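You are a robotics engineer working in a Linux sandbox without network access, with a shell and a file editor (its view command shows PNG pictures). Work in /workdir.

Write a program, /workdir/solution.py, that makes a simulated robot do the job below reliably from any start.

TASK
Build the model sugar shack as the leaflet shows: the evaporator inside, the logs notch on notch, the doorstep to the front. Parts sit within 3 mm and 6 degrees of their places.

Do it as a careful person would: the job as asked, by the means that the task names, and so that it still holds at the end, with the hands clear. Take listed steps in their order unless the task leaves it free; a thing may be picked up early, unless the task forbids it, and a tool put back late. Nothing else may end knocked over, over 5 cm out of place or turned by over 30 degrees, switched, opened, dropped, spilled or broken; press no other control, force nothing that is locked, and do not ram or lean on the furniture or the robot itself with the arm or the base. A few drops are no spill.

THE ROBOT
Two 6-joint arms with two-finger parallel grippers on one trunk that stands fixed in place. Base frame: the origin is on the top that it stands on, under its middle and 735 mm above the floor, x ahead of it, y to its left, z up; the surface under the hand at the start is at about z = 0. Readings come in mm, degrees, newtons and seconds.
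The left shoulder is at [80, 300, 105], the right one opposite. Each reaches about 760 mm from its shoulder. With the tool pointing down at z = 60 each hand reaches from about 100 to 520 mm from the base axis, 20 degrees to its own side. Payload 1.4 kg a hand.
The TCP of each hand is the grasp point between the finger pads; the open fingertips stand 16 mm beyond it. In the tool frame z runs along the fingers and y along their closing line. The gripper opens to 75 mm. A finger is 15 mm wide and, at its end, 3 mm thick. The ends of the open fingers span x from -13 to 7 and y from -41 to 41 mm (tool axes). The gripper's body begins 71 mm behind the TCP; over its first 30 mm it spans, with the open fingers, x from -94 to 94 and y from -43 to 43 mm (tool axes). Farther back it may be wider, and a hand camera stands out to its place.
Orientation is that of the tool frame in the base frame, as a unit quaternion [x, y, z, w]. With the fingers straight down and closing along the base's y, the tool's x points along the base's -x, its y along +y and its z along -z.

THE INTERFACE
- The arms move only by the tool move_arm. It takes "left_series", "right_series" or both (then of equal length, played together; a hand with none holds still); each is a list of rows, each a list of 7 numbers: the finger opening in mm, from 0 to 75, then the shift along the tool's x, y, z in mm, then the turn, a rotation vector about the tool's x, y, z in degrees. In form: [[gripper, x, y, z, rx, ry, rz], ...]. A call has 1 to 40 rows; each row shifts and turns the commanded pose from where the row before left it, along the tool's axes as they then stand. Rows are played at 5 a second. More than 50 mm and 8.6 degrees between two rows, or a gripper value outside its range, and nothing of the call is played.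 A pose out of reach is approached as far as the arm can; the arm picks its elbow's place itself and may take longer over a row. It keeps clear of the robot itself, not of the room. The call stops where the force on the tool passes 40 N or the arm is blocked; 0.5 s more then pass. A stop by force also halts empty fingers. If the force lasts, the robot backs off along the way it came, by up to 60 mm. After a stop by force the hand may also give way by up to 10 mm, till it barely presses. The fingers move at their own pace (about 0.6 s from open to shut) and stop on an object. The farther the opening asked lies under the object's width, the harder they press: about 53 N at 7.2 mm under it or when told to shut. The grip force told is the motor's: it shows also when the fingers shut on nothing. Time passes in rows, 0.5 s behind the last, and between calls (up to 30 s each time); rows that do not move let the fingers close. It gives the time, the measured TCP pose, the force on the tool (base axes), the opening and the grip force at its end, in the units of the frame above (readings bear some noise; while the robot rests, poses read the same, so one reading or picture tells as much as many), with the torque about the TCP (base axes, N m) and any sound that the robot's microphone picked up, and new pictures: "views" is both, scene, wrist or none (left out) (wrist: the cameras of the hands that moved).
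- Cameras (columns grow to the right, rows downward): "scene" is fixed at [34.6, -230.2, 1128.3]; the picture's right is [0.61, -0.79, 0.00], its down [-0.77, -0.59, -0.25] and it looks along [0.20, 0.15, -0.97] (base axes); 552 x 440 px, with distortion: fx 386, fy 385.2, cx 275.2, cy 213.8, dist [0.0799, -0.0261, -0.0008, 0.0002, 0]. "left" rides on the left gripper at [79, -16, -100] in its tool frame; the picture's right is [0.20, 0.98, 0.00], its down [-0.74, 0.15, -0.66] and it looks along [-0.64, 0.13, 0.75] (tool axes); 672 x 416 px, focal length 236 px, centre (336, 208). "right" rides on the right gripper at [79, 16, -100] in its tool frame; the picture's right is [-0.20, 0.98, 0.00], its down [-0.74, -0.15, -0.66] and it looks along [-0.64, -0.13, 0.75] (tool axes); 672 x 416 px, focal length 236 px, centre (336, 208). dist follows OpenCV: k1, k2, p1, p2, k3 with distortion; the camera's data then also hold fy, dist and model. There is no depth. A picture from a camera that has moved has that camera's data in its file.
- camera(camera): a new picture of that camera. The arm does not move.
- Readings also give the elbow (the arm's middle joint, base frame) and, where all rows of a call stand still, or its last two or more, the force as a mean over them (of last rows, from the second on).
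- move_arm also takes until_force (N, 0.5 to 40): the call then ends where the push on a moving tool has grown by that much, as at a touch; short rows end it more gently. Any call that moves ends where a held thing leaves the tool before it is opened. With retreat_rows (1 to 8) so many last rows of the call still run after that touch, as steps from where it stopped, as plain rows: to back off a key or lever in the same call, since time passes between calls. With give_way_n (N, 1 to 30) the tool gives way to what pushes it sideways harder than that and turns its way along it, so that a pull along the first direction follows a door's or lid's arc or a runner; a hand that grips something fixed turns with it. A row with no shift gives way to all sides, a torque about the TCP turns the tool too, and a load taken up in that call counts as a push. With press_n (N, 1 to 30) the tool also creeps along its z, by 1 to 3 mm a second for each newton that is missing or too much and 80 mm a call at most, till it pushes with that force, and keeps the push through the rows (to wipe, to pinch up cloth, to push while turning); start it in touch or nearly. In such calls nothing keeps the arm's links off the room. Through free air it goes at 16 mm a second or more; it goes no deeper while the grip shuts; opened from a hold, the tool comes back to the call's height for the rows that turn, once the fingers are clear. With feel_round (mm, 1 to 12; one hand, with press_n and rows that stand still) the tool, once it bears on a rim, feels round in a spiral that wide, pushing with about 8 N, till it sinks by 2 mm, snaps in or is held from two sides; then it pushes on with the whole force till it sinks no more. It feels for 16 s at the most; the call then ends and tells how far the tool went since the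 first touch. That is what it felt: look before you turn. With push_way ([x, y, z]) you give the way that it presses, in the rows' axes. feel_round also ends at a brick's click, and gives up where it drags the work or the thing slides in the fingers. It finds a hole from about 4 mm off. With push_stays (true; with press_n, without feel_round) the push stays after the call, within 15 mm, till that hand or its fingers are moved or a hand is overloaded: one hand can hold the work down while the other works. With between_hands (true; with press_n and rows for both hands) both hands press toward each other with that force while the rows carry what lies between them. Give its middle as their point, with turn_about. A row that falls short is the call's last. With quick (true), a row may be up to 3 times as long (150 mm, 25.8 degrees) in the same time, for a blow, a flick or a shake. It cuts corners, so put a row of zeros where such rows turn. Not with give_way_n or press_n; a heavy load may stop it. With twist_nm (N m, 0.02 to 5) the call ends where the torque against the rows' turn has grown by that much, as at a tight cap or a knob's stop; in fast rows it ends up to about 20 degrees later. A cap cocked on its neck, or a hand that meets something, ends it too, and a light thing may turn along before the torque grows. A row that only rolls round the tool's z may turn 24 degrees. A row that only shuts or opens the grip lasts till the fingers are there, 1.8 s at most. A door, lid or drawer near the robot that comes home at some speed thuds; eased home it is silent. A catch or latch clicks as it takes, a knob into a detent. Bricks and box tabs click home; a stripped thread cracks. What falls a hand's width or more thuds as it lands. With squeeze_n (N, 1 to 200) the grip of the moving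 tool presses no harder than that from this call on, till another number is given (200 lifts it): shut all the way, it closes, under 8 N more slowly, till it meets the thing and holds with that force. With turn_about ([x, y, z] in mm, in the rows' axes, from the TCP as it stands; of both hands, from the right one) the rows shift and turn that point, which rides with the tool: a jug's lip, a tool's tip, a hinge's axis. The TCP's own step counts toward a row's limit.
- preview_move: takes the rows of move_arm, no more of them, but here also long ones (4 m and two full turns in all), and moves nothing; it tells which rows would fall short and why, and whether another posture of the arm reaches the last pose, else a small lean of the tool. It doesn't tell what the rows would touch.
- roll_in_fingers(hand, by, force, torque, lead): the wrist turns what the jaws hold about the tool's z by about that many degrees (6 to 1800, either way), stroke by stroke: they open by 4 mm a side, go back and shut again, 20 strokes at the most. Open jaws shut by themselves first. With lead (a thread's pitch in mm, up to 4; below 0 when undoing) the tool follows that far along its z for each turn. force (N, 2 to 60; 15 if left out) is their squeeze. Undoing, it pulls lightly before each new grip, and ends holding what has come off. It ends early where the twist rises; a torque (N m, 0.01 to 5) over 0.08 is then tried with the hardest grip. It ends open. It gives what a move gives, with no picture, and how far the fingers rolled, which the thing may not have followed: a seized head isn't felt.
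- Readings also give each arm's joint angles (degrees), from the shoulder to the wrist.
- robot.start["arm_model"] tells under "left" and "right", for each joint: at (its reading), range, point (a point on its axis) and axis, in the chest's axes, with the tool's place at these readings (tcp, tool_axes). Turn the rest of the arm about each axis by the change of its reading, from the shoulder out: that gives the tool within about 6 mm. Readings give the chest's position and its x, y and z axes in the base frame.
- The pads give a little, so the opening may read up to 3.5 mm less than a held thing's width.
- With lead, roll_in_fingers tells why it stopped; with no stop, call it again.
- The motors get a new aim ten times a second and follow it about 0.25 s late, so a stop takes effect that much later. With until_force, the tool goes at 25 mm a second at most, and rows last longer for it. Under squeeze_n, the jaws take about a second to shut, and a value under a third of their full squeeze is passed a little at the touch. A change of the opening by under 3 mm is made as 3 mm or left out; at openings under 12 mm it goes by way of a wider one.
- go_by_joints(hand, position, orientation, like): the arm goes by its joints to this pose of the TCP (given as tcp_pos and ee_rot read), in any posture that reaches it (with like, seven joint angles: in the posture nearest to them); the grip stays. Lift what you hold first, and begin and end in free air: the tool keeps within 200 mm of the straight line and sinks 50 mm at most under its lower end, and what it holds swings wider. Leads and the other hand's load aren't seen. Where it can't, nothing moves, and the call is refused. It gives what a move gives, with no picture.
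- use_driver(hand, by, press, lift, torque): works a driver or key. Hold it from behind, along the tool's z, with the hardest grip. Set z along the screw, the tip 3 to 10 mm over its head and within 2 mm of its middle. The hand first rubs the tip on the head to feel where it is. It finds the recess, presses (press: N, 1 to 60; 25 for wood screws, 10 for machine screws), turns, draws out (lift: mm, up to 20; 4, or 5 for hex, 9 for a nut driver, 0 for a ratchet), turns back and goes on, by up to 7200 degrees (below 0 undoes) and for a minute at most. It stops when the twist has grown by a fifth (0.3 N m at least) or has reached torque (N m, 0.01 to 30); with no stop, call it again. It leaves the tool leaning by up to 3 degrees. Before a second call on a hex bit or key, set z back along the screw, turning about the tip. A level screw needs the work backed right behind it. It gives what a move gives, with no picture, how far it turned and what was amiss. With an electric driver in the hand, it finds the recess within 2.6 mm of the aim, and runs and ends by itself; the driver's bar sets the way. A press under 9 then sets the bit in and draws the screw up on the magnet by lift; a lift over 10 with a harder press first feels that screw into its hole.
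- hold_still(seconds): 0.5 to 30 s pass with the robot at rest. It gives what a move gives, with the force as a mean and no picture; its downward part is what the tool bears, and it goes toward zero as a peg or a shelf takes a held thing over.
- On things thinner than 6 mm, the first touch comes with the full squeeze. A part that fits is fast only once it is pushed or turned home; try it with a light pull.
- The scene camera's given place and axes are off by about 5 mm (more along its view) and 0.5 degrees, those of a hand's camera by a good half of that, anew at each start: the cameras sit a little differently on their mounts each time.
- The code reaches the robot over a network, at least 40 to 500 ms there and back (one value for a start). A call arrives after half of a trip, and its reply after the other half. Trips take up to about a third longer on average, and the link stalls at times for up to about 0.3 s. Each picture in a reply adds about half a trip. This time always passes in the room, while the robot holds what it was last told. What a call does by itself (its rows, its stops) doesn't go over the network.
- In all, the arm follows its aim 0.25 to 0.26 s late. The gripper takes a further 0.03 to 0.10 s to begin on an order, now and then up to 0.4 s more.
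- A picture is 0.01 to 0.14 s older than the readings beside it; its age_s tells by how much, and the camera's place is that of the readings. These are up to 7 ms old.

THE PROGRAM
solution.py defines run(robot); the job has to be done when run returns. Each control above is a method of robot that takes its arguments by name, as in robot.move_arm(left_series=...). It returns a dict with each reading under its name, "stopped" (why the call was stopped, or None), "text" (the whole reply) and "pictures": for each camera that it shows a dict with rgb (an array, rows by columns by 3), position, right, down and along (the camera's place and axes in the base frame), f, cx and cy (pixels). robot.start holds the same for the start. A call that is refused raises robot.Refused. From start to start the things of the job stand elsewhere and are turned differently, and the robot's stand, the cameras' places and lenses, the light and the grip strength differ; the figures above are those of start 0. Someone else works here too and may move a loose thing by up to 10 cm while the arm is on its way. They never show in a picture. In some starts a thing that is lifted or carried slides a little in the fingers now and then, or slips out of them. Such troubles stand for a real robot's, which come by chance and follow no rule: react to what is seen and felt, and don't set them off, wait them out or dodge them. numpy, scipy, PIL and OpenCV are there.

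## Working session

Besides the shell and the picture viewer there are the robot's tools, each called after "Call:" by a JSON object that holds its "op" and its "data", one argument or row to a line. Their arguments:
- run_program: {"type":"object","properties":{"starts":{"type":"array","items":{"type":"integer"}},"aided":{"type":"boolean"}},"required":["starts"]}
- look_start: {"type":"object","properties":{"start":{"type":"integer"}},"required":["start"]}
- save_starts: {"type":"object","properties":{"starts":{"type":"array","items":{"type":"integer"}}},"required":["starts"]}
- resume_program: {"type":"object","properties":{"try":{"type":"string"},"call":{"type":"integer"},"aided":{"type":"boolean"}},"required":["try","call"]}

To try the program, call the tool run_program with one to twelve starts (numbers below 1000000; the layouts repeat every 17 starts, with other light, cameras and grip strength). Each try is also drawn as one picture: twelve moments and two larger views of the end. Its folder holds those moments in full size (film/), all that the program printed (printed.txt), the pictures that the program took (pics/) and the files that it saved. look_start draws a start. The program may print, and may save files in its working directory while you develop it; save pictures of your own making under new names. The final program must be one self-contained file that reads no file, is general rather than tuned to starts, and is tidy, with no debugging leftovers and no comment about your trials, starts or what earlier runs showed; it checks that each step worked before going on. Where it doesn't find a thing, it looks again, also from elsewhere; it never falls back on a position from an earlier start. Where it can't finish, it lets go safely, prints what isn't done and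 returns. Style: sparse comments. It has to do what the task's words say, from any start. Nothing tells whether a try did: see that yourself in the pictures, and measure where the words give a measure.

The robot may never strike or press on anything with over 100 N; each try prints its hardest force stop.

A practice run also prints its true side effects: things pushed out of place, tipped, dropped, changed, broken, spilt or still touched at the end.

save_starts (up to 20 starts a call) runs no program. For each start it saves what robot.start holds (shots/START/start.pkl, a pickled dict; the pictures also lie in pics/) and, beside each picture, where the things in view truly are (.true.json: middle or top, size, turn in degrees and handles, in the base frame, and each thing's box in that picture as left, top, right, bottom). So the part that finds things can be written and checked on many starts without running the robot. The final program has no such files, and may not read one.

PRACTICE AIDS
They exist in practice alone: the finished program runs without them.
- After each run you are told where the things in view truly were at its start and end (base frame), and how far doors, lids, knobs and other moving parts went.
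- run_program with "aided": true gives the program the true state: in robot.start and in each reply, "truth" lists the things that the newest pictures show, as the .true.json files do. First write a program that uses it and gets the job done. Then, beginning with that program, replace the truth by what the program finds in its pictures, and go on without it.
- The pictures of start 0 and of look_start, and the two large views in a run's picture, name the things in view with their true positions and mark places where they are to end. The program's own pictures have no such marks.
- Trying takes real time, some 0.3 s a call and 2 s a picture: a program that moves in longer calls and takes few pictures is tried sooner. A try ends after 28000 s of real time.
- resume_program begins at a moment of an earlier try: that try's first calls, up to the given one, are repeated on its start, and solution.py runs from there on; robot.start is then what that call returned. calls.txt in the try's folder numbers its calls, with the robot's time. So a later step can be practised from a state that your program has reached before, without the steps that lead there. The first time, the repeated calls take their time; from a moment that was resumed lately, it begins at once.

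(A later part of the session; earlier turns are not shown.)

View /workdir/view/f.png

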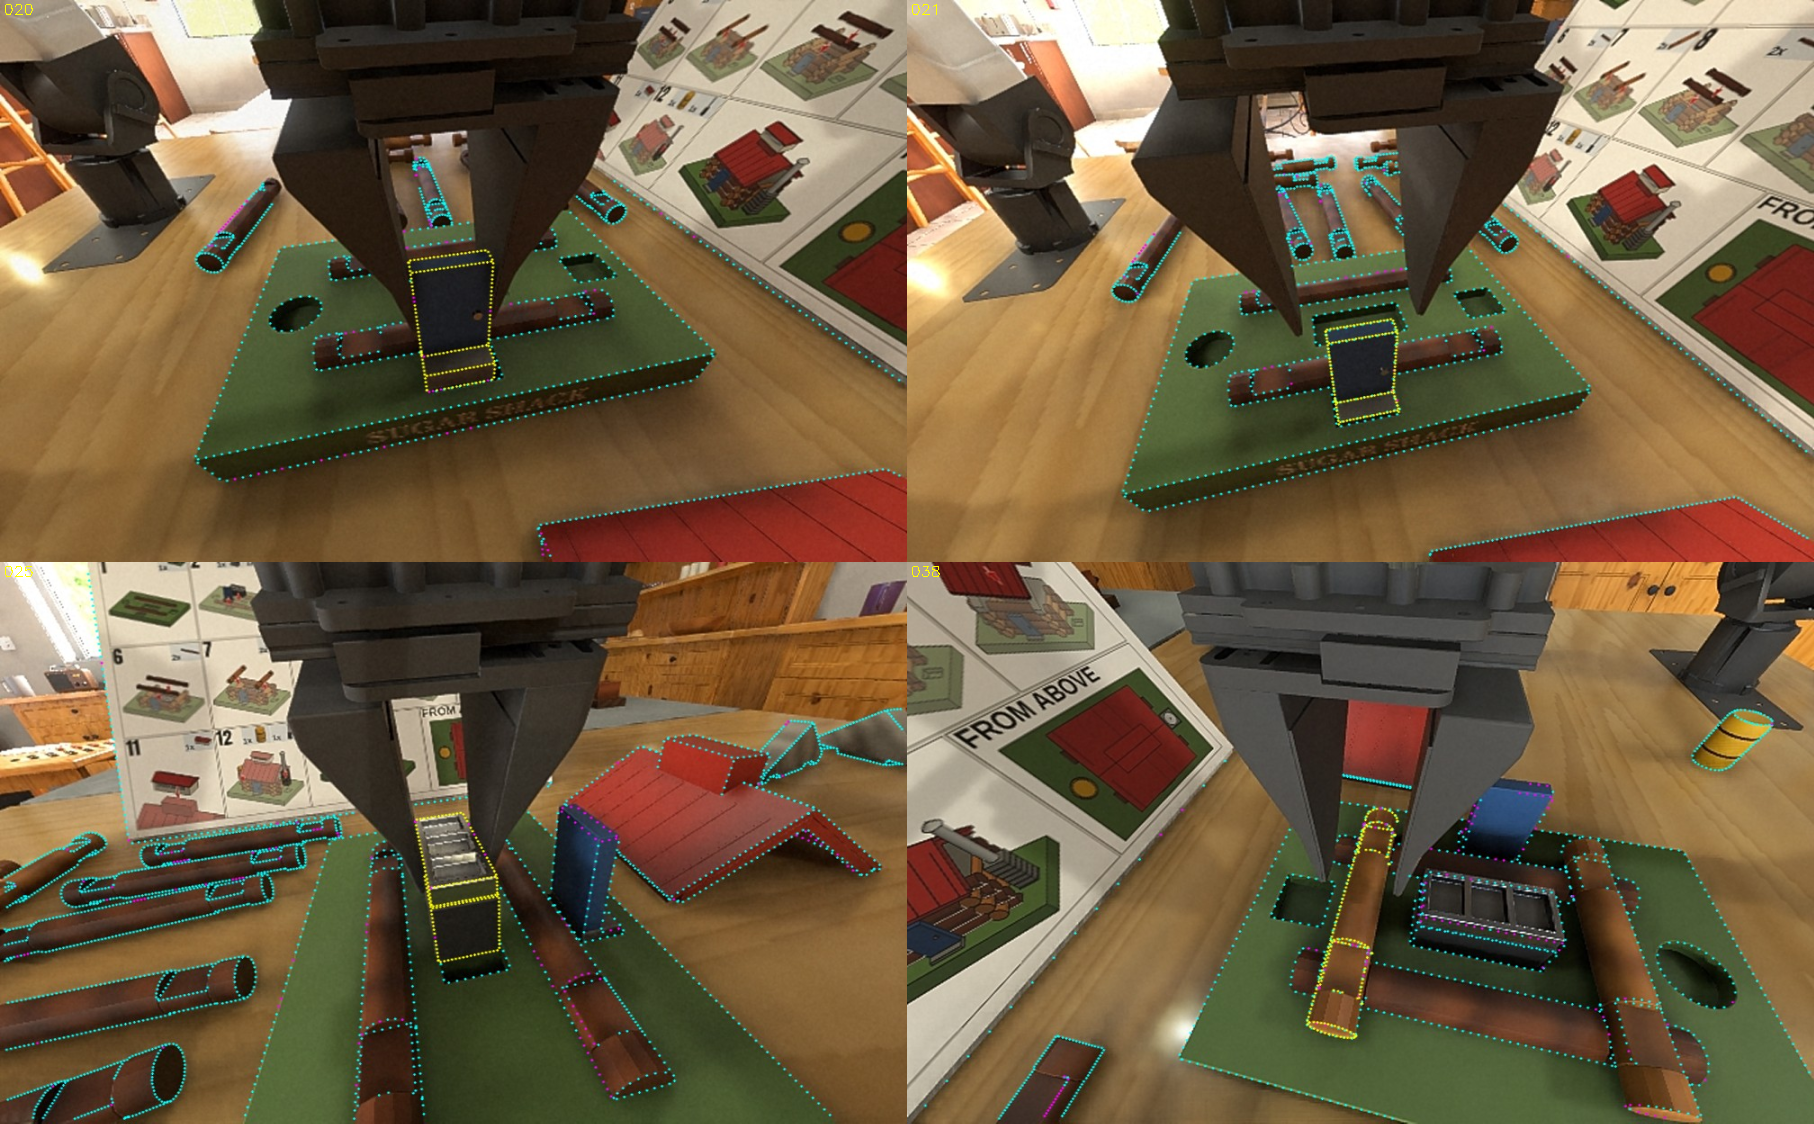

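```bash
cd /workdir && wc -l src/*.py && cat src/a_geom.py src/b_parts.py
```

```text
  205 src/a_geom.py
  141 src/b_parts.py
   30 src/c0_colour.py
  338 src/c1_vision.py
   78 src/d_belief.py
  267 src/e_arm.py
  156 src/f_plan.py
  229 src/g_scene.py
  246 src/h_job.py
 1690 total
"""Builds the model sugar shack: finds the parts with the hand cameras and sets them in the leaflet's order."""
import itertools
from functools import cache
from types import SimpleNamespace as Fit

import cv2
import numpy as np
from scipy.linalg import block_diag
from scipy.spatial import ConvexHull
from scipy.spatial.transform import Rotation

# ---------------------------------------------------------------- poses (4 x 4, mm, degrees)

X, Y, Z = np.eye(3)
SAME = np.eye(4)


def pose(place=(0, 0, 0), axes=np.eye(3)):
    T = np.eye(4)
    T[:3, :3], T[:3, 3] = axes, place
    return T


def turn(axis, degrees):
    return pose(axes=Rotation.from_rotvec(np.asarray(axis, float) * degrees, degrees=True).as_matrix())


def spin(axis, degrees):
    """Rotation matrices about the x, y or z axis (0, 1, 2) for an array of angles."""
    a = np.radians(degrees)
    R = np.zeros(np.shape(a) + (3, 3))
    i, j = (axis + 1) % 3, (axis + 2) % 3
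    R[..., axis, axis] = 1
    R[..., i, i] = R[..., j, j] = np.cos(a)
    R[..., j, i], R[..., i, j] = np.sin(a), -np.sin(a)
    return R


def aligned(a, b):
    """The least turn that takes direction a to direction b."""
    axis = np.cross(a, b)
    sine = np.linalg.norm(axis)
    return turn(axis / sine if sine > 1e-9 else X, np.degrees(np.arctan2(sine, np.dot(a, b))))


def inv(T):
    return pose(-T[:3, :3].T @ T[:3, 3], T[:3, :3].T)


def carry(T, points):
    return np.asarray(points, float) @ np.swapaxes(T[..., :3, :3], -1, -2) + T[..., None, :3, 3]


def shifted(T, by):
    T = T.copy()
    T[..., :3, 3] += by
    return T


def twist_pose(v):
    return pose(v[:3], Rotation.from_rotvec(v[3:]).as_matrix())


def pose_twist(T):
    return np.r_[T[:3, 3], Rotation.from_matrix(T[:3, :3]).as_rotvec()]


def adjoint(T):
    A = np.zeros((6, 6))
    A[:3, :3] = A[3:, 3:] = T[:3, :3]
    A[:3, 3:] = np.cross(T[:3, 3], T[:3, :3].T).T
    return A


def gap(A, B):
    """Distance and angle between two poses."""
    v = pose_twist(inv(A) @ B)
    return np.linalg.norm(v[:3]), np.degrees(np.linalg.norm(v[3:]))


def blend(A, B, share):
    return A @ twist_pose(pose_twist(inv(A) @ B) * share)


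def spread(mm, degrees, axes=SAME):
    """Covariance of a pose from its standard deviations along the given axes."""
    A = adjoint(axes)
    return A * np.r_[np.broadcast_to(mm, 3), np.radians(np.broadcast_to(degrees, 3))] ** 2 @ A.T


# ---------------------------------------------------------------- shapes

def box(x, y, z):
    spans = [s if isinstance(s, tuple) else (-s, s) for s in (x, y, z)]
    return np.array(list(itertools.product(*spans)), float)


def prism(outline, x):
    return np.array([(end, y, z) for end in (x if isinstance(x, tuple) else (-x, x)) for y, z in outline], float)


def ring(radius, z, sides=16):
    a = (np.arange(sides) + .5) * 2 * np.pi / sides
    return np.c_[radius * np.cos(a), radius * np.sin(a), np.full(sides, z)]


def lathe(*profile, sides=16):
    return np.vstack([ring(radius, z, sides) for radius, z in profile])


def rim(x, y, z):
    return np.array([(x[0], y[0], z), (x[1], y[0], z), (x[1], y[1], z), (x[0], y[1], z)], float)


class Shape:
    """A union of convex solids (corner points, material), with outlines drawn on upward faces."""

    def __init__(self, solids, outlines=()):
        self.solids = [(np.asarray(points, float), MATERIALS.index(material)) for points, material in solids]
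        self.corners = np.vstack([points for points, _ in self.solids] + list(outlines))
        planes, self.first, face_material, edges, sides = [], [], [], [], []
        offset = 0
        for points, material in self.solids:
            equations = ConvexHull(points).equations
            equations = equations[np.unique(equations.round(4) + 0., axis=0, return_index=True)[1]]
            on = np.abs(points @ equations[:, :3].T + equations[:, 3]) < 1e-3
            for a, b in zip(*np.nonzero(np.triu(on.T.astype(int) @ on == 2, 1))):
                edges.append(np.flatnonzero(on[:, a] & on[:, b]) + offset)
                sides.append((equations[a, :3], equations[b, :3]))
            self.first.append(len(planes))
            planes += list(equations)
            face_material += [material] * len(equations)
            offset += len(points)
        solid_edges = len(edges)
        for outline in outlines:
            edges += [(offset + i, offset + (i + 1) % len(outline)) for i in range(len(outline))]
            sides += [(Z, Z)] * len(outline)
            offset += len(outline)
        self.planes, self.edges, self.sides = np.array(planes), np.array(edges), np.array(sides)
        self.face_material = np.array(face_material)
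        boxes = [np.c_[np.r_[np.eye(3), -np.eye(3)], np.r_[-points.max(0), points.min(0)]] for points, _ in self.solids]
        self.walls = np.vstack([np.r_[a, b] for a, b in zip(np.split(self.planes, self.first[1:]), boxes)])
        self.drawn = np.arange(len(edges)) >= solid_edges
        self.sharp = self.drawn | ((self.sides[:, 0] * self.sides[:, 1]).sum(1) < .72)
        self.size = np.linalg.norm(np.ptp(self.corners, axis=0))

    def cast(self, origin, rays):
        """Depth and face of each ray's first hit (inf for a miss)."""
        slope = rays @ self.planes[:, :3].T
        slope[slope == 0] = 1e-12
        t = -(self.planes[:, :3] @ origin + self.planes[:, 3]) / slope
        entering = np.where(slope < 0, t, -np.inf)
        enter = np.maximum.reduceat(entering, self.first, axis=1)
        leave = np.minimum.reduceat(np.where(slope > 0, t, np.inf), self.first, axis=1)
        depth = np.where((enter < leave) & (enter > 0), enter, np.inf).min(1)
        return depth, (entering == depth[:, None]).argmax(1)

    def distance(self, points):
        """How far points are outside the shape (a lower bound; below zero inside)."""
        heights = self.walls[:, :3] @ points.T + self.walls[:, 3:]
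        return np.min([part.max(0) for part in np.split(heights, self.first[1:] + 6 * np.arange(1, len(self.first)))], 0)

    def scatter(self, count):
        """Points spread over the surface, with their normals (as long as their share of area) and materials."""
        faces, normals, materials = [], [], []
        for points, material in self.solids:
            hull = ConvexHull(points)
            faces += list(points[hull.simplices])
            normals += list(hull.equations[:, :3])
            materials += [material] * len(hull.simplices)
        faces = np.array(faces)
        total = np.cumsum(np.linalg.norm(np.cross(faces[:, 1] - faces[:, 0], faces[:, 2] - faces[:, 0]), axis=1)) / 2
        k = np.searchsorted(total, (np.arange(count) + .5) * total[-1] / count)
        points = (faces[k] * np.random.default_rng(0).dirichlet((1.3,) * 3, count)[..., None]).sum(1)
        normals, materials = np.array(normals)[k], np.array(materials)[k]
        bare = self.distance(points + .3 * normals) > 0
        return points[bare], normals[bare] * total[-1] / count, materials[bare]

    def skin(self, spacing, count):
        """Points along the edges and on the faces."""
        lines = [np.linspace(a, b, 2 + int(np.linalg.norm(b - a) / spacing)) for a, b in self.corners[self.edges]]
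        points = np.vstack(lines + [self.scatter(count)[0]])
        return points[np.unique((points * 2 / spacing).round(), axis=0, return_index=True)[1]]


class Obstacles:
    """The table and bodies (shape, pose) on it."""

    def __init__(self, bodies):
        corners = [carry(T, shape.corners) for shape, T in bodies]
        self.bodies = [(shape, inv(T)) for shape, T in bodies]
        self.low, self.high = np.array([c.min(0) for c in corners]), np.array([c.max(0) for c in corners])

    def clearance(self, balls, radii, most, table=True):
        """The room, up to most, that each set of balls has."""
        points, radii = balls.reshape(-1, 3), np.broadcast_to(radii, balls.shape[:2]).ravel()
        room = np.minimum(points[:, 2] - radii if table else np.inf + radii, most)
        low, high = points - (radii + most)[:, None], points + (radii + most)[:, None]
        for i in np.flatnonzero(((self.low < high.max(0)) & (self.high > low.min(0))).all(1)):
            near = np.flatnonzero(low[:, 2] < self.high[i, 2])
            near = near[((low[near] < self.high[i]) & (high[near] > self.low[i])).all(1)]
            if len(near):
                shape, back = self.bodies[i]
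                room[near] = np.minimum(room[near], shape.distance(carry(back, points[near])) - radii[near])
        return room.reshape(balls.shape[:2]).min(1)
# ---------------------------------------------------------------- the kit

MATERIALS = ['table', 'light wood', 'dark wood', 'green', 'red', 'blue', 'yellow', 'grey', 'dark', 'white', 'steel',
             'any']
TIP = 16
FINGER = [(TIP, -6, 3), (-10, -27, 7.5), (-32, -45, 17), (-50, -62, 24), (-62, -92, 25)]  # z, far x, thickness
HALF_TURNS = [SAME, turn(Z, 180)]
LOG_TURNS = HALF_TURNS + [turn(X, 180), turn(Y, 180)]


class Kind:
    """A kind of part. A pinch is (middle, closing axis, width, depths of the fingertips past the middle, cost)."""

    def __init__(self, name, count, shape, symmetries=(SAME,), pinches=(), lookalikes=(), yaws=(0, 360)):
        self.name, self.count, self.shape, self.yaws = name, count, shape, yaws
        self.symmetries, self.lookalikes = np.array(symmetries), lookalikes
        self.hull, self.surface = Shape([(shape.corners, 'grey')]), shape.scatter(500)
        self.skin = shape.skin(7, 200)
        volumes = [ConvexHull(points).volume for points, _ in shape.solids]
        self.middle = np.average([points.mean(0) for points, _ in shape.solids], 0, volumes)
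        self.downs = self.stable_sides() if pinches else -Z[None]
        self.rests = [self.laid(aligned(down, -Z)) for i, down in enumerate(self.downs)
                      if not (self.symmetries[:, :3, :3] @ down @ self.downs[:i].T > .96).any()]
        grasps = [(pose(middle) @ aligned(Y, side * np.array(axis, float)) @ turn(Y, angle), width, depths, cost)
                  for middle, axis, width, depths, cost in pinches for side in (1, -1) for angle in range(0, 360, 10)]
        grasps = [(G @ pose((0, 0, depth - TIP)), width, cost + .3 * (1 - depth / max(depths)))
                  for G, width, depths, cost in grasps for depth in depths]
        inner_faces = np.array([(x, y, z) for z, far, _ in FINGER for x in (far, far / 2, 7) for y in (-.5, .5)])
        inner_faces = np.vstack(np.linspace(inner_faces[:-6], inner_faces[6:], 9))
        grasps = [(G, width, cost) for G, width, cost in grasps
                  if shape.distance(carry(G, inner_faces * (1, width, 1))).min() > -.5]
        self.grasps, self.widths, self.costs = (np.array([grasp[i] for grasp in grasps]) for i in range(3))

    def stable_sides(self):
        """The directions that can point down as it lies on the table, upright first."""
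        planes = self.hull.planes
        feet = self.middle - planes[:, :3] * (planes[:, :3] @ self.middle + planes[:, 3])[:, None]
        beyond = np.where(planes[:, :3] @ planes[:, :3].T < .995, feet @ planes[:, :3].T + planes[:, 3], -1)
        downs = planes[beyond.max(1) < -.3, :3]
        return downs[np.argsort(downs[:, 2])]

    def laid(self, T):
        """The nearest pose in which it lies on the table."""
        downs = self.downs @ T[:3, :3].T
        T = pose(T[:3, 3]) @ aligned(downs[downs[:, 2].argmin()], -Z) @ pose(axes=T[:3, :3])
        return shifted(T, -Z * carry(T, self.shape.corners)[:, 2].min())


def log_solids(half, notch, material, sill=False):
    body = [tuple(corner) for corner in ring(9 / np.cos(np.pi / 12), 0, 12)[:, :2]]
    neck = [(s * y, t * z) for s in (-1, 1) for t in (-1, 1) for y, z in ((9, 2.41), (7.75, 4.5))]
    if sill:
        body, neck = ([(y, z) for y, z in outline if z > 0] + [(9, 0), (-9, 0)] for outline in (body, neck))
    solids = [prism(body, notch - 10)]
    for s in (-1, 1):
        solids += [prism(body, (s * (notch + 10), s * half)), prism(neck, (s * (notch - 10), s * (notch + 10)))]
    return [(points, material) for points in solids]


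def log_kind(name, half, notch, material, offsets):
    pinches = [((x, 0, 0), turn(X, roll)[:3, 1], 18, (0, 2, 4, 6), abs(x) / 60)
               for roll in range(0, 180, 30) for x in offsets]
    lookalikes = [pose(x * X) for x in (-36, -16, 16, 36)] + [turn(X, roll) for roll in range(30, 180, 30)]
    return Kind(name, 6, Shape(log_solids(half, notch, material)), LOG_TURNS, pinches, lookalikes)


def base_shape():
    sills = [(points + (4, y, 22), material) for y in (-34, 34)
             for points, material in log_solids(75, 54, 'dark wood', sill=True)]
    pockets = [rim((-25, 33), (-13, 13), 22), rim((-20, 12), (-65.3, -45.3), 22), rim((75, 101), (-13, 13), 22),
               ring(14, 22) - 88 * X]
    return Shape([(box(112, 74, (0, 22)), 'green')] + sills, pockets)


def gable_shape():
    solids = [prism([(-55, 4.5), (55, 4.5), (55, 10.5), (0, 49), (-55, 10.5)], 9), box(9, 24, (0, 4.5)),
              box(9, (44, 55), (0, 4.5)), box(9, (-55, -44), (0, 4.5))]
    return Shape([(points, 'grey') for points in solids])


def roof_shape():
    def slab(side, width, top, bottom):
        return [corner for t in (top, bottom) for corner in
                ((0, 50.3 - 1.22 * t), (side * (width - .573 * t), 50.3 - .7 * width - .819 * t))]

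    solids = [box(29, 11, (42, 66))]
    for side in (-1, 1):
        solids.append(prism(slab(side, 64, 0, 3), 69))
        solids += [prism(slab(side, 61.3, 3, 9), (end * 65, end * 69)) for end in (-1, 1)]
    return Shape([(points, 'red') for points in solids])


def around(step):
    return [turn(Z, angle) for angle in range(0, 360, step)]


LEAFLET = Kind('leaflet', 1, Shape([(prism([(0, 0), (4, 0), (148, 262), (144, 264)], 212), 'white')]),
               yaws=(-105, -75))
BASE = Kind('base', 1, base_shape(), lookalikes=[turn(Z, 180)])
ROOF = Kind('roof', 1, roof_shape(), HALF_TURNS, [((0, 0, 58), Y, 22, (6, 11), 0)])
CUPOLA = Kind('cupola', 1, Shape([(box(33.2, 16.1, (0, 19.5)), 'white'),
                                  (prism([(-18, 19.5), (18, 19.5), (0, 30)], 37.2), 'red')]),
              HALF_TURNS, [((0, 0, 19), Y, 36, (7, 12), 0)])
GABLE = Kind('gable', 2, gable_shape(), HALF_TURNS,
             [((0, y, z), X, 18, (6, 14), abs(y) / 60) for y, z in ((0, 30), (-18, 22), (18, 22))])
LONG_LOG = log_kind('long log', 75, 54, 'dark wood', (0, -12, 12, -22, 22, -32, 32))
SHORT_LOG = log_kind('short log', 55, 34, 'light wood', (0, -12, 12))
CHIMNEY = Kind('chimney', 1, Shape([(box(11.8, 11.8, (0, 58)), 'grey'), (lathe((6.5, 58), (6.5, 132)), 'any'),
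                                    (lathe((10, 132), (1, 139.3)), 'steel')]), around(90),
               [((0, 0, 46), axis, 23.6, (6, 14), 0) for axis in (X, Y)]
               + [((0, 0, z), T[:3, 0], width, (6, 12), cost) for T in around(15)[:12]
                  for z, width, cost in ((80, 13, .3), (100, 13, .4), (112, 13, .5), (120, 13, .5), (132, 20, 1.5))],
               around(30)[1:3])
EVAPORATOR = Kind('evaporator', 1, Shape([(box(27.9, 11.7, (0, 26)), 'dark'), (box(27, 11.4, (26, 33.7)), 'steel')]),
                  HALF_TURNS, [((0, 0, 22), Y, 23.4, (4, 8), 0), ((0, 0, 22), X, 55.8, (4, 8), .2)])
DOOR = Kind('door', 1, Shape([(box(14.8, 8.9, (0, 11.2)), 'grey'), (box(14.8, (1.2, 8.9), (11.2, 56)), 'blue')]),
            pinches=[((0, 5, 46), Y, 7.7, (4, 9), .2), ((0, 5, 42), X, 29.6, (4, 14), 0)],
            lookalikes=[pose((0, 10, 0)) @ turn(Z, 180)])
BARREL = Kind('barrel', 1, Shape([(lathe((11.6, 0), (13, 2.7), (13, 37.3), (11.6, 40), sides=24), 'yellow')]),
              around(30), [((0, 0, 27), T[:3, 0], 26, (4, 11), 0) for T in around(30)[:6]])
KINDS = [LEAFLET, BASE, ROOF, CUPOLA, BARREL, DOOR, GABLE, EVAPORATOR, CHIMNEY, LONG_LOG, SHORT_LOG]


class Step:
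    """A part's place on the base, how deep it goes into what holds it, and from which side it comes."""

    def __init__(self, kind, place, depth, yaw=0, away=0 * Z):
        self.kind, self.seat, self.depth, self.away = kind, pose(place) @ turn(Z, yaw), depth, away
        self.thing = None


def leaflet_steps():
    floor = 13
    steps = [Step(DOOR, (-4, -55.3, floor), 22 - floor), Step(EVAPORATOR, (4, 0, floor), 22 - floor)]
    for z in (31, 49, 67):
        steps += [Step(SHORT_LOG, (4 + x, 0, z), 4.5, 90) for x in (-54, 54)]
        steps += [Step(LONG_LOG, (4, y, z + 9), 4.5) for y in (34, -34)]
    steps += [Step(GABLE, (4 + x, 0, 76), 4.5) for x in (-54, 54)]
    return steps + [Step(ROOF, (4, 0, 79), 8), Step(CUPOLA, (4, 0, 129.3), 16),
                    Step(BARREL, (-88, 0, floor), 22 - floor, away=-X),
                    Step(CHIMNEY, (88, 0, floor), 22 - floor, away=X)]
```

```bash
cd /workdir && cat src/e_arm.py src/f_plan.py
```

```text
# ---------------------------------------------------------------- the arms

FINGER_OUTLINE = [(15.1, -5.2, -.1, 2.9), (-11.3, -30.1, 1.1, 7.6), (-50, -61.9, 3, 23.7)]  # z, far x, inner, outer y
LINKS = [Shape([(lathe((38, -25), (38, length + 25), sides=8), 'white')]) for length in (264, 252, 90)]
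STAND = Shape([(points, 'dark') for y in (-300, 300) for points in
               (box((22, 98), (y - 102, y + 102), (0, 5)), lathe((40, 0), (48, 70), (48, 150), sides=8) + (60, y, 0))]
              + [(lathe((56, 0), (56, 38), (38, 75)) - 10 * X, 'dark'),
                 (np.vstack([ring(22, 60, 8) - 10 * X, ring(60, 650, 8) - 130 * X]), 'dark')])
JOINT_PLAY = np.array([.33, .52, .52, .46, .45, .38])
JOINT_WINDUP = np.array([-.36, -.07, -.03, -.03, -.3, -.13])
JOINT_SAG = np.array([0, .04, .04, .55, 1.1, 0])
JOINT_TOLERANCE = np.array([.05, .05, .06, .09, .11, .2])
WANDER = spread(.7, .2)


class Trouble(Exception):
    """Something did not go as planned."""


def taper(sections):
    return [np.vstack(pair) for pair in zip(sections, sections[1:])]


def finger_shape(side):
    return Shape([(points, 'dark') for points in taper([box((far, 7), (0, side * thick), (z, z))[::2]
                                                        for z, far, thick in FINGER])])


def palm_shape(side):
    stalk = np.vstack([box((-20, -8), 9, (-126, -104)), box((66, 78), (-side * 8, -side * 24), (-124, -104))])
    return Shape([(points, 'dark') for points in
                  (box((-92, 3), 48, (-84, -66)), lathe((33, -84), (33, -185), sides=8) - 44 * X,
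                   box((66, 101), (0, -side * 32), (-125, -90)), stalk)])


def finger_outline(opening):
    """The fingers as their own camera sees them, and the parts of the hand behind them."""
    fingers, roots = [], [box((-60, 12), 52, (-100, -63))]
    for s in (-1, 1):
        fingers += taper([box((far, 6.4), (s * (opening / 2 + inner), s * (opening / 2 + outer)), (z, z))[::2]
                          for z, far, inner, outer in FINGER_OUTLINE])
        roots.append(box((-62, 8), (s * (opening / 2 - 1), s * (opening / 2 + 28)), (-70, -44)))
    fingers, roots = (Shape([(points, 'dark') for points in solids]) for solids in (fingers, roots))
    fingers.sharp[:] = False
    return fingers, roots


def read_pose(reply, side):
    return pose(reply[side + '_tcp_pos'], Rotation.from_quat(reply[side + '_ee_rot']).as_matrix())


class Chain:
    """An arm's nominal kinematics, for arrays of joint angles. In its plane, a place is height + 1j * radius."""

    def __init__(self, model, chest):
        used = [i for i, (low, high) in enumerate(model['range']) if low < high]
        at, self.limits, point, axis = (np.array(model[k], float)[used] for k in ('at', 'range', 'point', 'axis'))
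        point += chest
        wrist = point[5] + axis[5] * (axis[5] @ (point[4] - point[5]))
        self.foot = point[0] * (1, 1, 0)
        self.tool = np.array(model['tool_axes']) @ (np.add(model['tcp'], chest) - wrist)
        flat = (np.vstack([point[1:4], wrist]) - self.foot) @ spin(2, -at[0]) @ (1j, 0, 1)
        self.shoulder = flat[0]
        self.links = np.diff(flat) * np.exp(-1j * np.radians(np.cumsum(at[1:4])))

    def flat(self, q):
        links = self.links * np.exp(1j * np.radians(np.cumsum(q[..., 1:4], -1)))
        return self.shoulder + np.cumsum(np.concatenate([0 * links[..., :1], links], -1), -1)

    def bones(self, q):
        """Places of the shoulder, the elbow and the two wrist joints."""
        flat = self.flat(q)[..., None]
        return self.foot + spin(2, -q[..., :1])[..., 0] * flat.imag + Z * flat.real

    def forward(self, q):
        T = np.tile(SAME, q.shape[:-1] + (1, 1))
        T[..., :3, :3] = (spin(2, -q[..., 0]) @ spin(1, q[..., 1:4].sum(-1)) @ spin(0, 90 - q[..., 4])
                          @ spin(2, -q[..., 5]))
        T[..., :3, 3] = self.bones(q)[..., 3, :] + T[..., :3, :3] @ self.tool
        return T

    def inverse(self, T):
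        wrist = T[..., :3, 3] - T[..., :3, :3] @ self.tool - self.foot
        swing = -np.arctan2(wrist[..., 1], wrist[..., 0])
        R = spin(2, np.degrees(swing)) @ T[..., :3, :3]
        pitch = np.arctan2(R[..., 0, 2], R[..., 2, 2]) % (2 * np.pi)
        upper, fore, hand = self.links
        span = wrist[..., 2] + 1j * np.hypot(wrist[..., 0], wrist[..., 1]) - self.shoulder - hand * np.exp(1j * pitch)
        bend = (abs(span) ** 2 - abs(upper) ** 2 - abs(fore) ** 2) / (2 * abs(upper * fore))
        elbow = np.arccos(np.clip(bend, -1, 1)) - np.angle(fore / upper)
        shoulder = np.angle(span / (upper + fore * np.exp(1j * elbow)))
        return np.degrees(np.stack([swing, shoulder, elbow, pitch - shoulder - elbow,
                                    np.arccos(np.clip(-R[..., 1, 2], -1, 1)),
                                    np.arctan2(-R[..., 1, 0], R[..., 1, 1])], -1))

    def torques(self, q):
        """Roughly what the arm's weight puts on each joint, in N m."""
        radius = self.flat(q).imag / 1000
        pitch, lean = np.radians(q[..., 1:4].sum(-1)), np.radians(90 - q[..., 4])
        hand = .46 * np.sin(pitch) * np.cos(lean)
        arm = [(radius[..., j:] - radius[..., j:j + 1]) @ (4.4, 11.8, 7.4, 14.7)[j:] + hand for j in range(3)]
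        return np.stack([0 * hand, *arm, -.46 * np.cos(pitch) * np.sin(lean), 0 * hand], -1)

    def leeway(self, q):
        """Degrees to the nearest joint limit or awkward posture."""
        limits = np.minimum(q - self.limits[:, 0], self.limits[:, 1] - q).min(-1)
        return np.minimum.reduce([limits, q[..., 2] - 18, 70 - abs(q[..., 4] - 90), (self.flat(q)[..., 3].imag - 70) / 4])


class Arm:
    """An arm with its hand and camera. Its joints have offsets, sag and play, which are learnt from pictures."""

    def __init__(self, robot, side, belief):
        self.robot, self.side, self.sign = robot, side, 1 if side == 'left' else -1
        self.chain = Chain(robot.start['arm_model'][side], np.array(robot.start['chest position']))
        self.command = read_pose(robot.start, side)
        self.opening, self.held, self.held_width, self.pictures = 75., None, 0, 0
        self.parking = np.array([-70. * self.sign, -12, 62, 62, 90, 0])
        self.play, self.stalled = np.zeros(6), np.zeros(6)
        self.take(robot.start)
        self.looked_at = self.q
        self.foot = Frame(belief, None, SAME, spread((5, 5, 3), .6, pose(self.chain.foot)))
        self.flaws = np.r_[np.zeros(6), JOINT_SAG]
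        belief.add(self, np.diag(np.r_[1, 1, 1, 1.8, 1.8, 2.5, 0, .05, .05, .2, .4, 0] ** 2))
        self.tool = Frame(belief, self, SAME, WANDER)
        mount = inv(self.command) @ camera_pose(robot.start['pictures'][side])
        self.camera = Frame(belief, self.tool, mount, spread((1.8, 1.8, 3), .4))
        self.palm, self.fingers = palm_shape(self.sign), [finger_shape(s) for s in (-1, 1)]
        fingers = [np.vstack([skin[skin[:, 2] > -10] for skin in [finger.skin(3, 300)]] + [finger.skin(8, 90)])
                   for finger in self.fingers]
        self.skin = np.vstack(fingers + [self.palm.skin(9, 350)])
        self.skin_side = np.repeat([-1, 1, 0], [len(fingers[0]), len(fingers[1]), len(self.skin) - len(np.vstack(fingers))])
        self.padding = np.clip(-self.skin[:, 2] / 20, 0, 3)

    def take(self, reply):
        self.reply = reply
        self.read, self.aim = self.chain.inverse(np.array([read_pose(reply, self.side), self.command]))
        self.q = self.read + JOINT_WINDUP * (self.aim - self.read)
        self.width = reply[self.side + '_opening']

    def correct(self, error):
        self.flaws = self.flaws + error

    def bent(self, q):
        return q + self.flaws[:6] + self.flaws[6:] * self.chain.torques(q)

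    def placed(self):
        return self.foot.local @ self.chain.forward(self.bent(self.q))

    def jacobian(self):
        q = self.bent(self.q)
        T = self.chain.forward(q)
        turns = np.array([pose_twist(inv(T) @ moved) for moved in self.chain.forward(q + np.eye(6) / 100)]).T * 100
        J = adjoint(inv(T)) @ self.foot.jacobian()
        J[:, self.slot] += np.c_[turns, turns * self.chain.torques(self.q)]
        return J

    def forward(self, q):
        return self.foot.local @ self.chain.forward(self.bent(q)) @ self.tool.local

    def inverse(self, T):
        q = goal = self.chain.inverse(inv(self.foot.local) @ T @ inv(self.tool.local))
        for _ in range(2):
            q = q + goal - self.bent(q)
        return q

    def wander(self):
        """What the model leaves unexplained is renewed as the joints move."""
        keep = .97 * np.exp(-np.linalg.norm(self.q - self.looked_at) / 45)
        self.tool.local = blend(SAME, self.tool.local, keep)
        self.tool.loosen(WANDER * (1 - keep ** 2), keep)
        self.looked_at = self.q

    def link_bodies(self, q=None):
        bones = carry(self.foot.local, self.chain.bones(self.bent(self.q if q is None else q)))
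        return [(shape, pose(a) @ aligned(Z, b - a)) for shape, a, b in zip(LINKS, bones, bones[1:])]

    def hand_bodies(self):
        T = self.tool.placed()
        return [(self.palm, T)] + [(finger, T @ pose(s * self.width / 2 * Y)) for s, finger in zip((-1, 1), self.fingers)]

    def hand_points(self, opening):
        return self.skin + self.skin_side[:, None] * opening / 2 * Y

    def clearance(self, q, obstacles, opening, load=np.zeros((0, 3)), most=25):
        """The room that the arm, the hand and points carried by it have in each posture."""
        bones = carry(self.foot.local, self.chain.bones(self.bent(q)))
        links = np.array([np.interp(np.linspace(.5, 3, 18), range(4), k) for k in np.eye(4)]).T @ bones
        hand = carry(self.forward(q), np.vstack([self.hand_points(opening), load]))
        radii = np.r_[self.padding, np.zeros(len(load)), np.full(links.shape[1], 40)]
        own = np.linalg.norm(hand[:, ::9, None] - links[:, None, :4], axis=3).min((1, 2)) - 45
        return np.minimum(obstacles.clearance(np.concatenate([hand, links], 1), radii, most), own)

    def send(self, aims, **options):
        """Command the joints through these angles, a row each."""
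        for first in range(0, len(aims), 40):
            rows = []
            for aim in aims[first:first + 40]:
                T = self.chain.forward(aim)
                step = pose_twist(inv(self.command) @ T)
                rows.append([float(v) for v in (self.opening, *step[:3], *np.degrees(step[3:]))])
                self.play = np.clip(self.play + aim - self.aim, -JOINT_PLAY, JOINT_PLAY)
                self.command, self.aim = T, aim
            self.take(self.robot.move_arm(**{self.side + '_series': rows, 'views': 'none', **options}))
            distance, angle = gap(self.command, read_pose(self.reply, self.side))
            if self.reply['stopped'] or distance > 35 or angle > 8:
                self.command, self.play = read_pose(self.reply, self.side), np.zeros(6)
                self.take(self.reply)
                raise Trouble(f"the {self.side} arm stopped: {self.reply['stopped'] or 'it fell short'}")

    def rows(self, path, pace):
        """Split a path of joint angles into rows of at most pace mm."""
        aims = []
        for a, b in zip([self.aim] + list(path), path):
            T = self.chain.forward(np.linspace(a, b, 9))
            distance, angle = np.max([gap(A, B) for A, B in zip(T, T[1:])], 0) * 8
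            aims += list(np.linspace(a, b, 2 + int(max(distance / pace, angle / 7.5, abs(b - a).max() / 9)))[1:])
        return aims

    def travel(self, path, pace=38):
        aims = self.rows(path, pace)
        before = aims[-2] if len(aims) > 1 else self.aim
        self.send(aims[:-1] + [aims[-1] + (before - aims[-1]) * share for share in (.3, 0)])
        self.command = blend(self.command, self.chain.forward(self.q + self.play), .2)
        self.take(self.reply)
        self.stalled[:] = 0

    def nudge(self, goal):
        """One closed-loop step of the joints toward the goal, taking up their play."""
        error, before = goal - self.q, self.q
        way = np.sign(error) * (abs(error) > JOINT_TOLERANCE)
        step = error + .7 * (way * JOINT_PLAY - self.play) + .07 * way * (self.stalled * way > 0)
        aim = np.where(way, goal + np.clip(self.aim + step - goal, -2, 2), self.aim)
        self.send(self.rows([aim], 14))
        moved = (self.q - before) * way
        self.stalled = way * (moved < .03)
        self.play = np.where(moved > .08, way * JOINT_PLAY, self.play)

    def miss(self, T, thing=None):
        """How far the fingertips, or the corners of the held thing, are from where tool pose T would put them."""
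        points = carry(thing.local, thing.kind.shape.corners) if thing else box(7, self.width / 2, (0, TIP))
        off = carry(self.tool.placed(), points) - carry(T, points)
        return np.linalg.norm(off * ((1, 1, .4) if thing else 1), axis=1).max()

    def settle(self, T, tolerance, tries, thing=None):
        for _ in range(tries):
            if self.miss(T, thing) > tolerance:
                self.nudge(self.inverse(T))

    def follow(self, tool, start, end):
        """Move along the poses tool(height), in steps that are the shorter the lower it is."""
        count = int(np.ceil(abs(np.log((end + 12) / (start + 12))) / .3))
        for height in np.geomspace(start + 12, end + 12, count + 1)[1:] - 12:
            self.nudge(self.inverse(tool(height)))

    def relax(self):
        self.send([self.q])

    def grip(self, opening):
        self.opening = float(np.clip(opening, 0, 75))
        self.send([self.aim] * 2)

    def picture(self):
        self.send([self.aim], views='wrist')
        self.wander()
        self.pictures += 1
        return self.reply['pictures'][self.side]
# ---------------------------------------------------------------- planning moves

def postures_along(arm, path):
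    lines = []
    for a, b in zip(path, path[1:]):
        lines.append(np.linspace(a, b, 2 + int(np.linalg.norm((b - a) * (9, 9, 7, 5, 4, 2)) / 16)))
    return np.vstack(lines)


def find_path(arm, goal, obstacles, rng, margin=20):
    """Joint angles to pass on the way to the goal, as low and direct as keeps the margin; None if there is no way."""
    start = arm.q
    load = carry(arm.held.local, arm.held.kind.skin) if arm.held else np.zeros((0, 3))
    opening = arm.width if arm.held else max(arm.width, arm.opening)
    ends = arm.clearance(np.array([start, goal]), obstacles, opening, load, margin)

    def free(path):
        q = postures_along(arm, path)
        if arm.chain.leeway(q).min() < min(1, arm.chain.leeway(start) - .1):
            return False
        places = arm.forward(q)[:, :3, 3]
        away = np.linalg.norm(places[:, None] - places[[0, -1]], axis=2)
        need = np.minimum((ends - 1 + .15 * away).min(1), margin - 1)
        return all((arm.clearance(q[k::4], obstacles, opening, load, margin) >= need[k::4]).all()
                   for k in range(min(4, len(q))))

    def raised(q, degrees):
        return q + degrees * np.array([0, -1, -.15, 0, 0, 0])

    def lifted(q, mm):
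        up = arm.inverse(shifted(arm.forward(q), mm * Z))
        return up if arm.chain.leeway(up) > 2 else raised(q, mm / 7)

    options = [[]]
    for low, high in ((25, 0), (40, 4), (50, 10), (60, 18), (60, 30)):
        a, b = lifted(start, low), lifted(goal, low)
        options += [[a, b], [a, raised((a + b) / 2, high + 4), b], [a, raised(a, high + 4), raised(b, high + 4), b]]
    for _ in range(60):
        a, b = lifted(start, rng.uniform(10, 70)), lifted(goal, rng.uniform(10, 70))
        middle = raised((a + b) / 2, rng.uniform(0, 40)) + rng.normal(0, 1, 6) * (15, 10, 20, 20, 15, 15)
        options.append([a + rng.normal(0, 2, 6), middle, b + rng.normal(0, 2, 6)])
    for via in options:
        if free([start] + via + [goal]):
            return via + [goal]
    return None


def viewpoints(arm, spots, rng, height):
    """Random postures with the hand above this height, and how well the camera sees each spot from them."""
    q = rng.uniform((-115, -50, 45, 20, 35, -112), (115, 40, 135, 82, 145, 112), (30000, 6))
    T = arm.forward(q)
    camera = T @ arm.camera.local
    lowest = carry(T, arm.hand_points(75)[::25])[..., 2].min(1)
    good = (arm.chain.leeway(q) > 5) & (lowest > height) & (lowest < height + 130) & (camera[:, 2, 2] < -.6)
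    q, camera = q[good][:1500], camera[good][:1500]
    rays = spots - camera[:, None, :3, 3]
    x, y, z = np.moveaxis(rays @ camera[:, :3, :3], 2, 0)
    beside_hand = (y < -.12 * z) | (abs(x + .1 * arm.sign * z) > .55 * z + .6 * y)
    in_view = (abs(x) < 1.25 * z) & (abs(y) < .76 * z) & beside_hand
    distance = np.linalg.norm(rays, axis=2)
    return q, in_view * np.minimum((rays[..., 2] / distance) ** 2 * ((height + 150) / distance) ** 2, .7)


TAKING, LEAVING = np.array([20, 15, 11]), np.array([18, 11, 6])  # how much wider than a part the fingers may stand
HEIGHTS = np.array([0, 5, 10, 16, 22, 29, 36, 44, 53, 63, 75, 90])


def way_out(tools):
    """The direction nearest to straight up in which open fingers slide off a part."""
    up = Z - tools[..., :3, 1] * tools[..., 2:3, 1]
    return up / (np.linalg.norm(up, axis=-1, keepdims=True) + 1e-9)


def way_in(heights, away):
    """Offsets of a carried part from its place: straight up, then aside as well."""
    return np.multiply.outer(heights, Z) + np.multiply.outer(np.clip(np.subtract(heights, 14) * .7, 0, 10), away)


def reach_costs(arm, tools):
    """How awkward each tool pose is for the arm (inf if it is out of reach)."""
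    costs = np.full(len(tools), np.inf)
    down = np.flatnonzero((tools[:, 2, 2] < -.15) & (abs(tools[:, 2, 1]) < .72))
    tools = tools[down]
    leeway = arm.chain.leeway(arm.inverse(np.array([tools, shifted(tools, 25 * way_out(tools))]))).min(0)
    cost = np.arccos(-tools[:, 2, 2].clip(-1, 1)) ** 2 + 3 * abs(tools[:, 2, 1]) + 1.5 * np.maximum(1 - leeway / 14, 0)
    costs[down] = np.where(leeway > 3.5, cost, np.inf)
    return costs


def free_height(rooms, clear, leeway):
    """Index of the first height from which the arm can travel freely, and the least room up to there."""
    free = np.flatnonzero((rooms > 8.5) & clear & (np.minimum.accumulate(leeway) > 2.5) & (HEIGHTS > 20))
    return (free[0], rooms[:free[0] + 1].min()) if len(free) else (0, 0)


def access(arm, kind, T, grasp, openings, obstacles, away=0 * Z):
    """How a hand gets to and from a part at T, empty and laden, with the most room."""
    tools, best = np.tile(T @ grasp, (len(HEIGHTS), 1, 1)), Fit(room=0, cost=np.inf)
    if arm.clearance(arm.inverse(tools[:1]), obstacles, openings[-1], most=2)[0] < 1.5:
        return best
    laden = shifted(tools, way_in(HEIGHTS, away))
    q = arm.inverse(laden)
    lift, most = free_height(arm.clearance(q, obstacles, openings[-1] - 6, most=10),
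                             obstacles.clearance(carry(laden @ inv(grasp), kind.skin), 0, 10) > 8.5, arm.chain.leeway(q))
    top = carry(T, kind.shape.corners)[:, 2].max()
    for way in [way_out(tools[0])] + [-tools[0, :3, 2]] * bool(tools[0, 2, 2] > -.9) if most > 1.5 else ():
        empty = shifted(tools, HEIGHTS[:, None] * way)
        q = arm.inverse(empty)
        for opening in np.minimum(openings, 75):
            points = carry(inv(T) @ empty, arm.hand_points(opening)).reshape(-1, 3)
            beside = (kind.shape.distance(points).reshape(len(HEIGHTS), -1) - arm.padding).min(1)
            rise, room = free_height(np.minimum(arm.clearance(q, obstacles, opening, most=10), beside),
                                     (empty[:, 2, 3] - TIP > top + 4) | (HEIGHTS > 50), arm.chain.leeway(q))
            room = min(room, most)
            if room > max(best.room + .2, 1.5):
                best = Fit(room=room, cost=2 * max(1 - room / 6, 0) ** 2, opening=opening, way=way,
                           rise=HEIGHTS[rise], lift=HEIGHTS[lift])
            if room > min(beside.min() - .1, 6):
                break
        if best.room > 3:
            break
    return best


def best_grip(arms, kind, sources, goal, obstacles, away=0 * Z, limit=np.inf):
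    """The best arm and grasp to carry one of the things (thing: pose) to the goal; None if there is none."""
    options, best, things, around = [], None, list(sources), cache(obstacles)
    for a, arm in enumerate(arms):
        picks = np.array([reach_costs(arm, T @ kind.grasps) + kind.costs for T in sources.values()])
        if picks.min() < limit:
            costs = picks[:, None] + [reach_costs(arm, goal @ S @ kind.grasps) for S in kind.symmetries]
            where = np.argwhere(costs < limit)
            options += [np.c_[costs[tuple(where.T)], np.full(len(where), a), where]]
    options = np.vstack(options or [np.zeros((0, 5))])

    @cache
    def picking(a, i, k):
        return access(arms[a], kind, sources[things[i]], kind.grasps[k], kind.widths[k] + TAKING,
                      around(arms[a], things[i]), away * (things[i].parent is not None)).cost

    @cache
    def putting(a, s, k):
        return access(arms[a], kind, goal @ kind.symmetries[s], kind.grasps[k], kind.widths[k] + LEAVING,
                      around(arms[a], things[0] if len(things) == 1 else None), away).cost

    for cost, *indices in options[np.argsort(options[:, 0])[:5000]]:
        a, i, s, k = map(int, indices)
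        if cost >= limit:
            break
        cost += putting(a, s, k)
        if cost < limit:
            cost += picking(a, i, k)
        if cost < limit:
            limit = cost - .1
            best = Fit(cost=cost, arm=arms[a], thing=things[i], grasp=kind.grasps[k], width=kind.widths[k])
    return best
```

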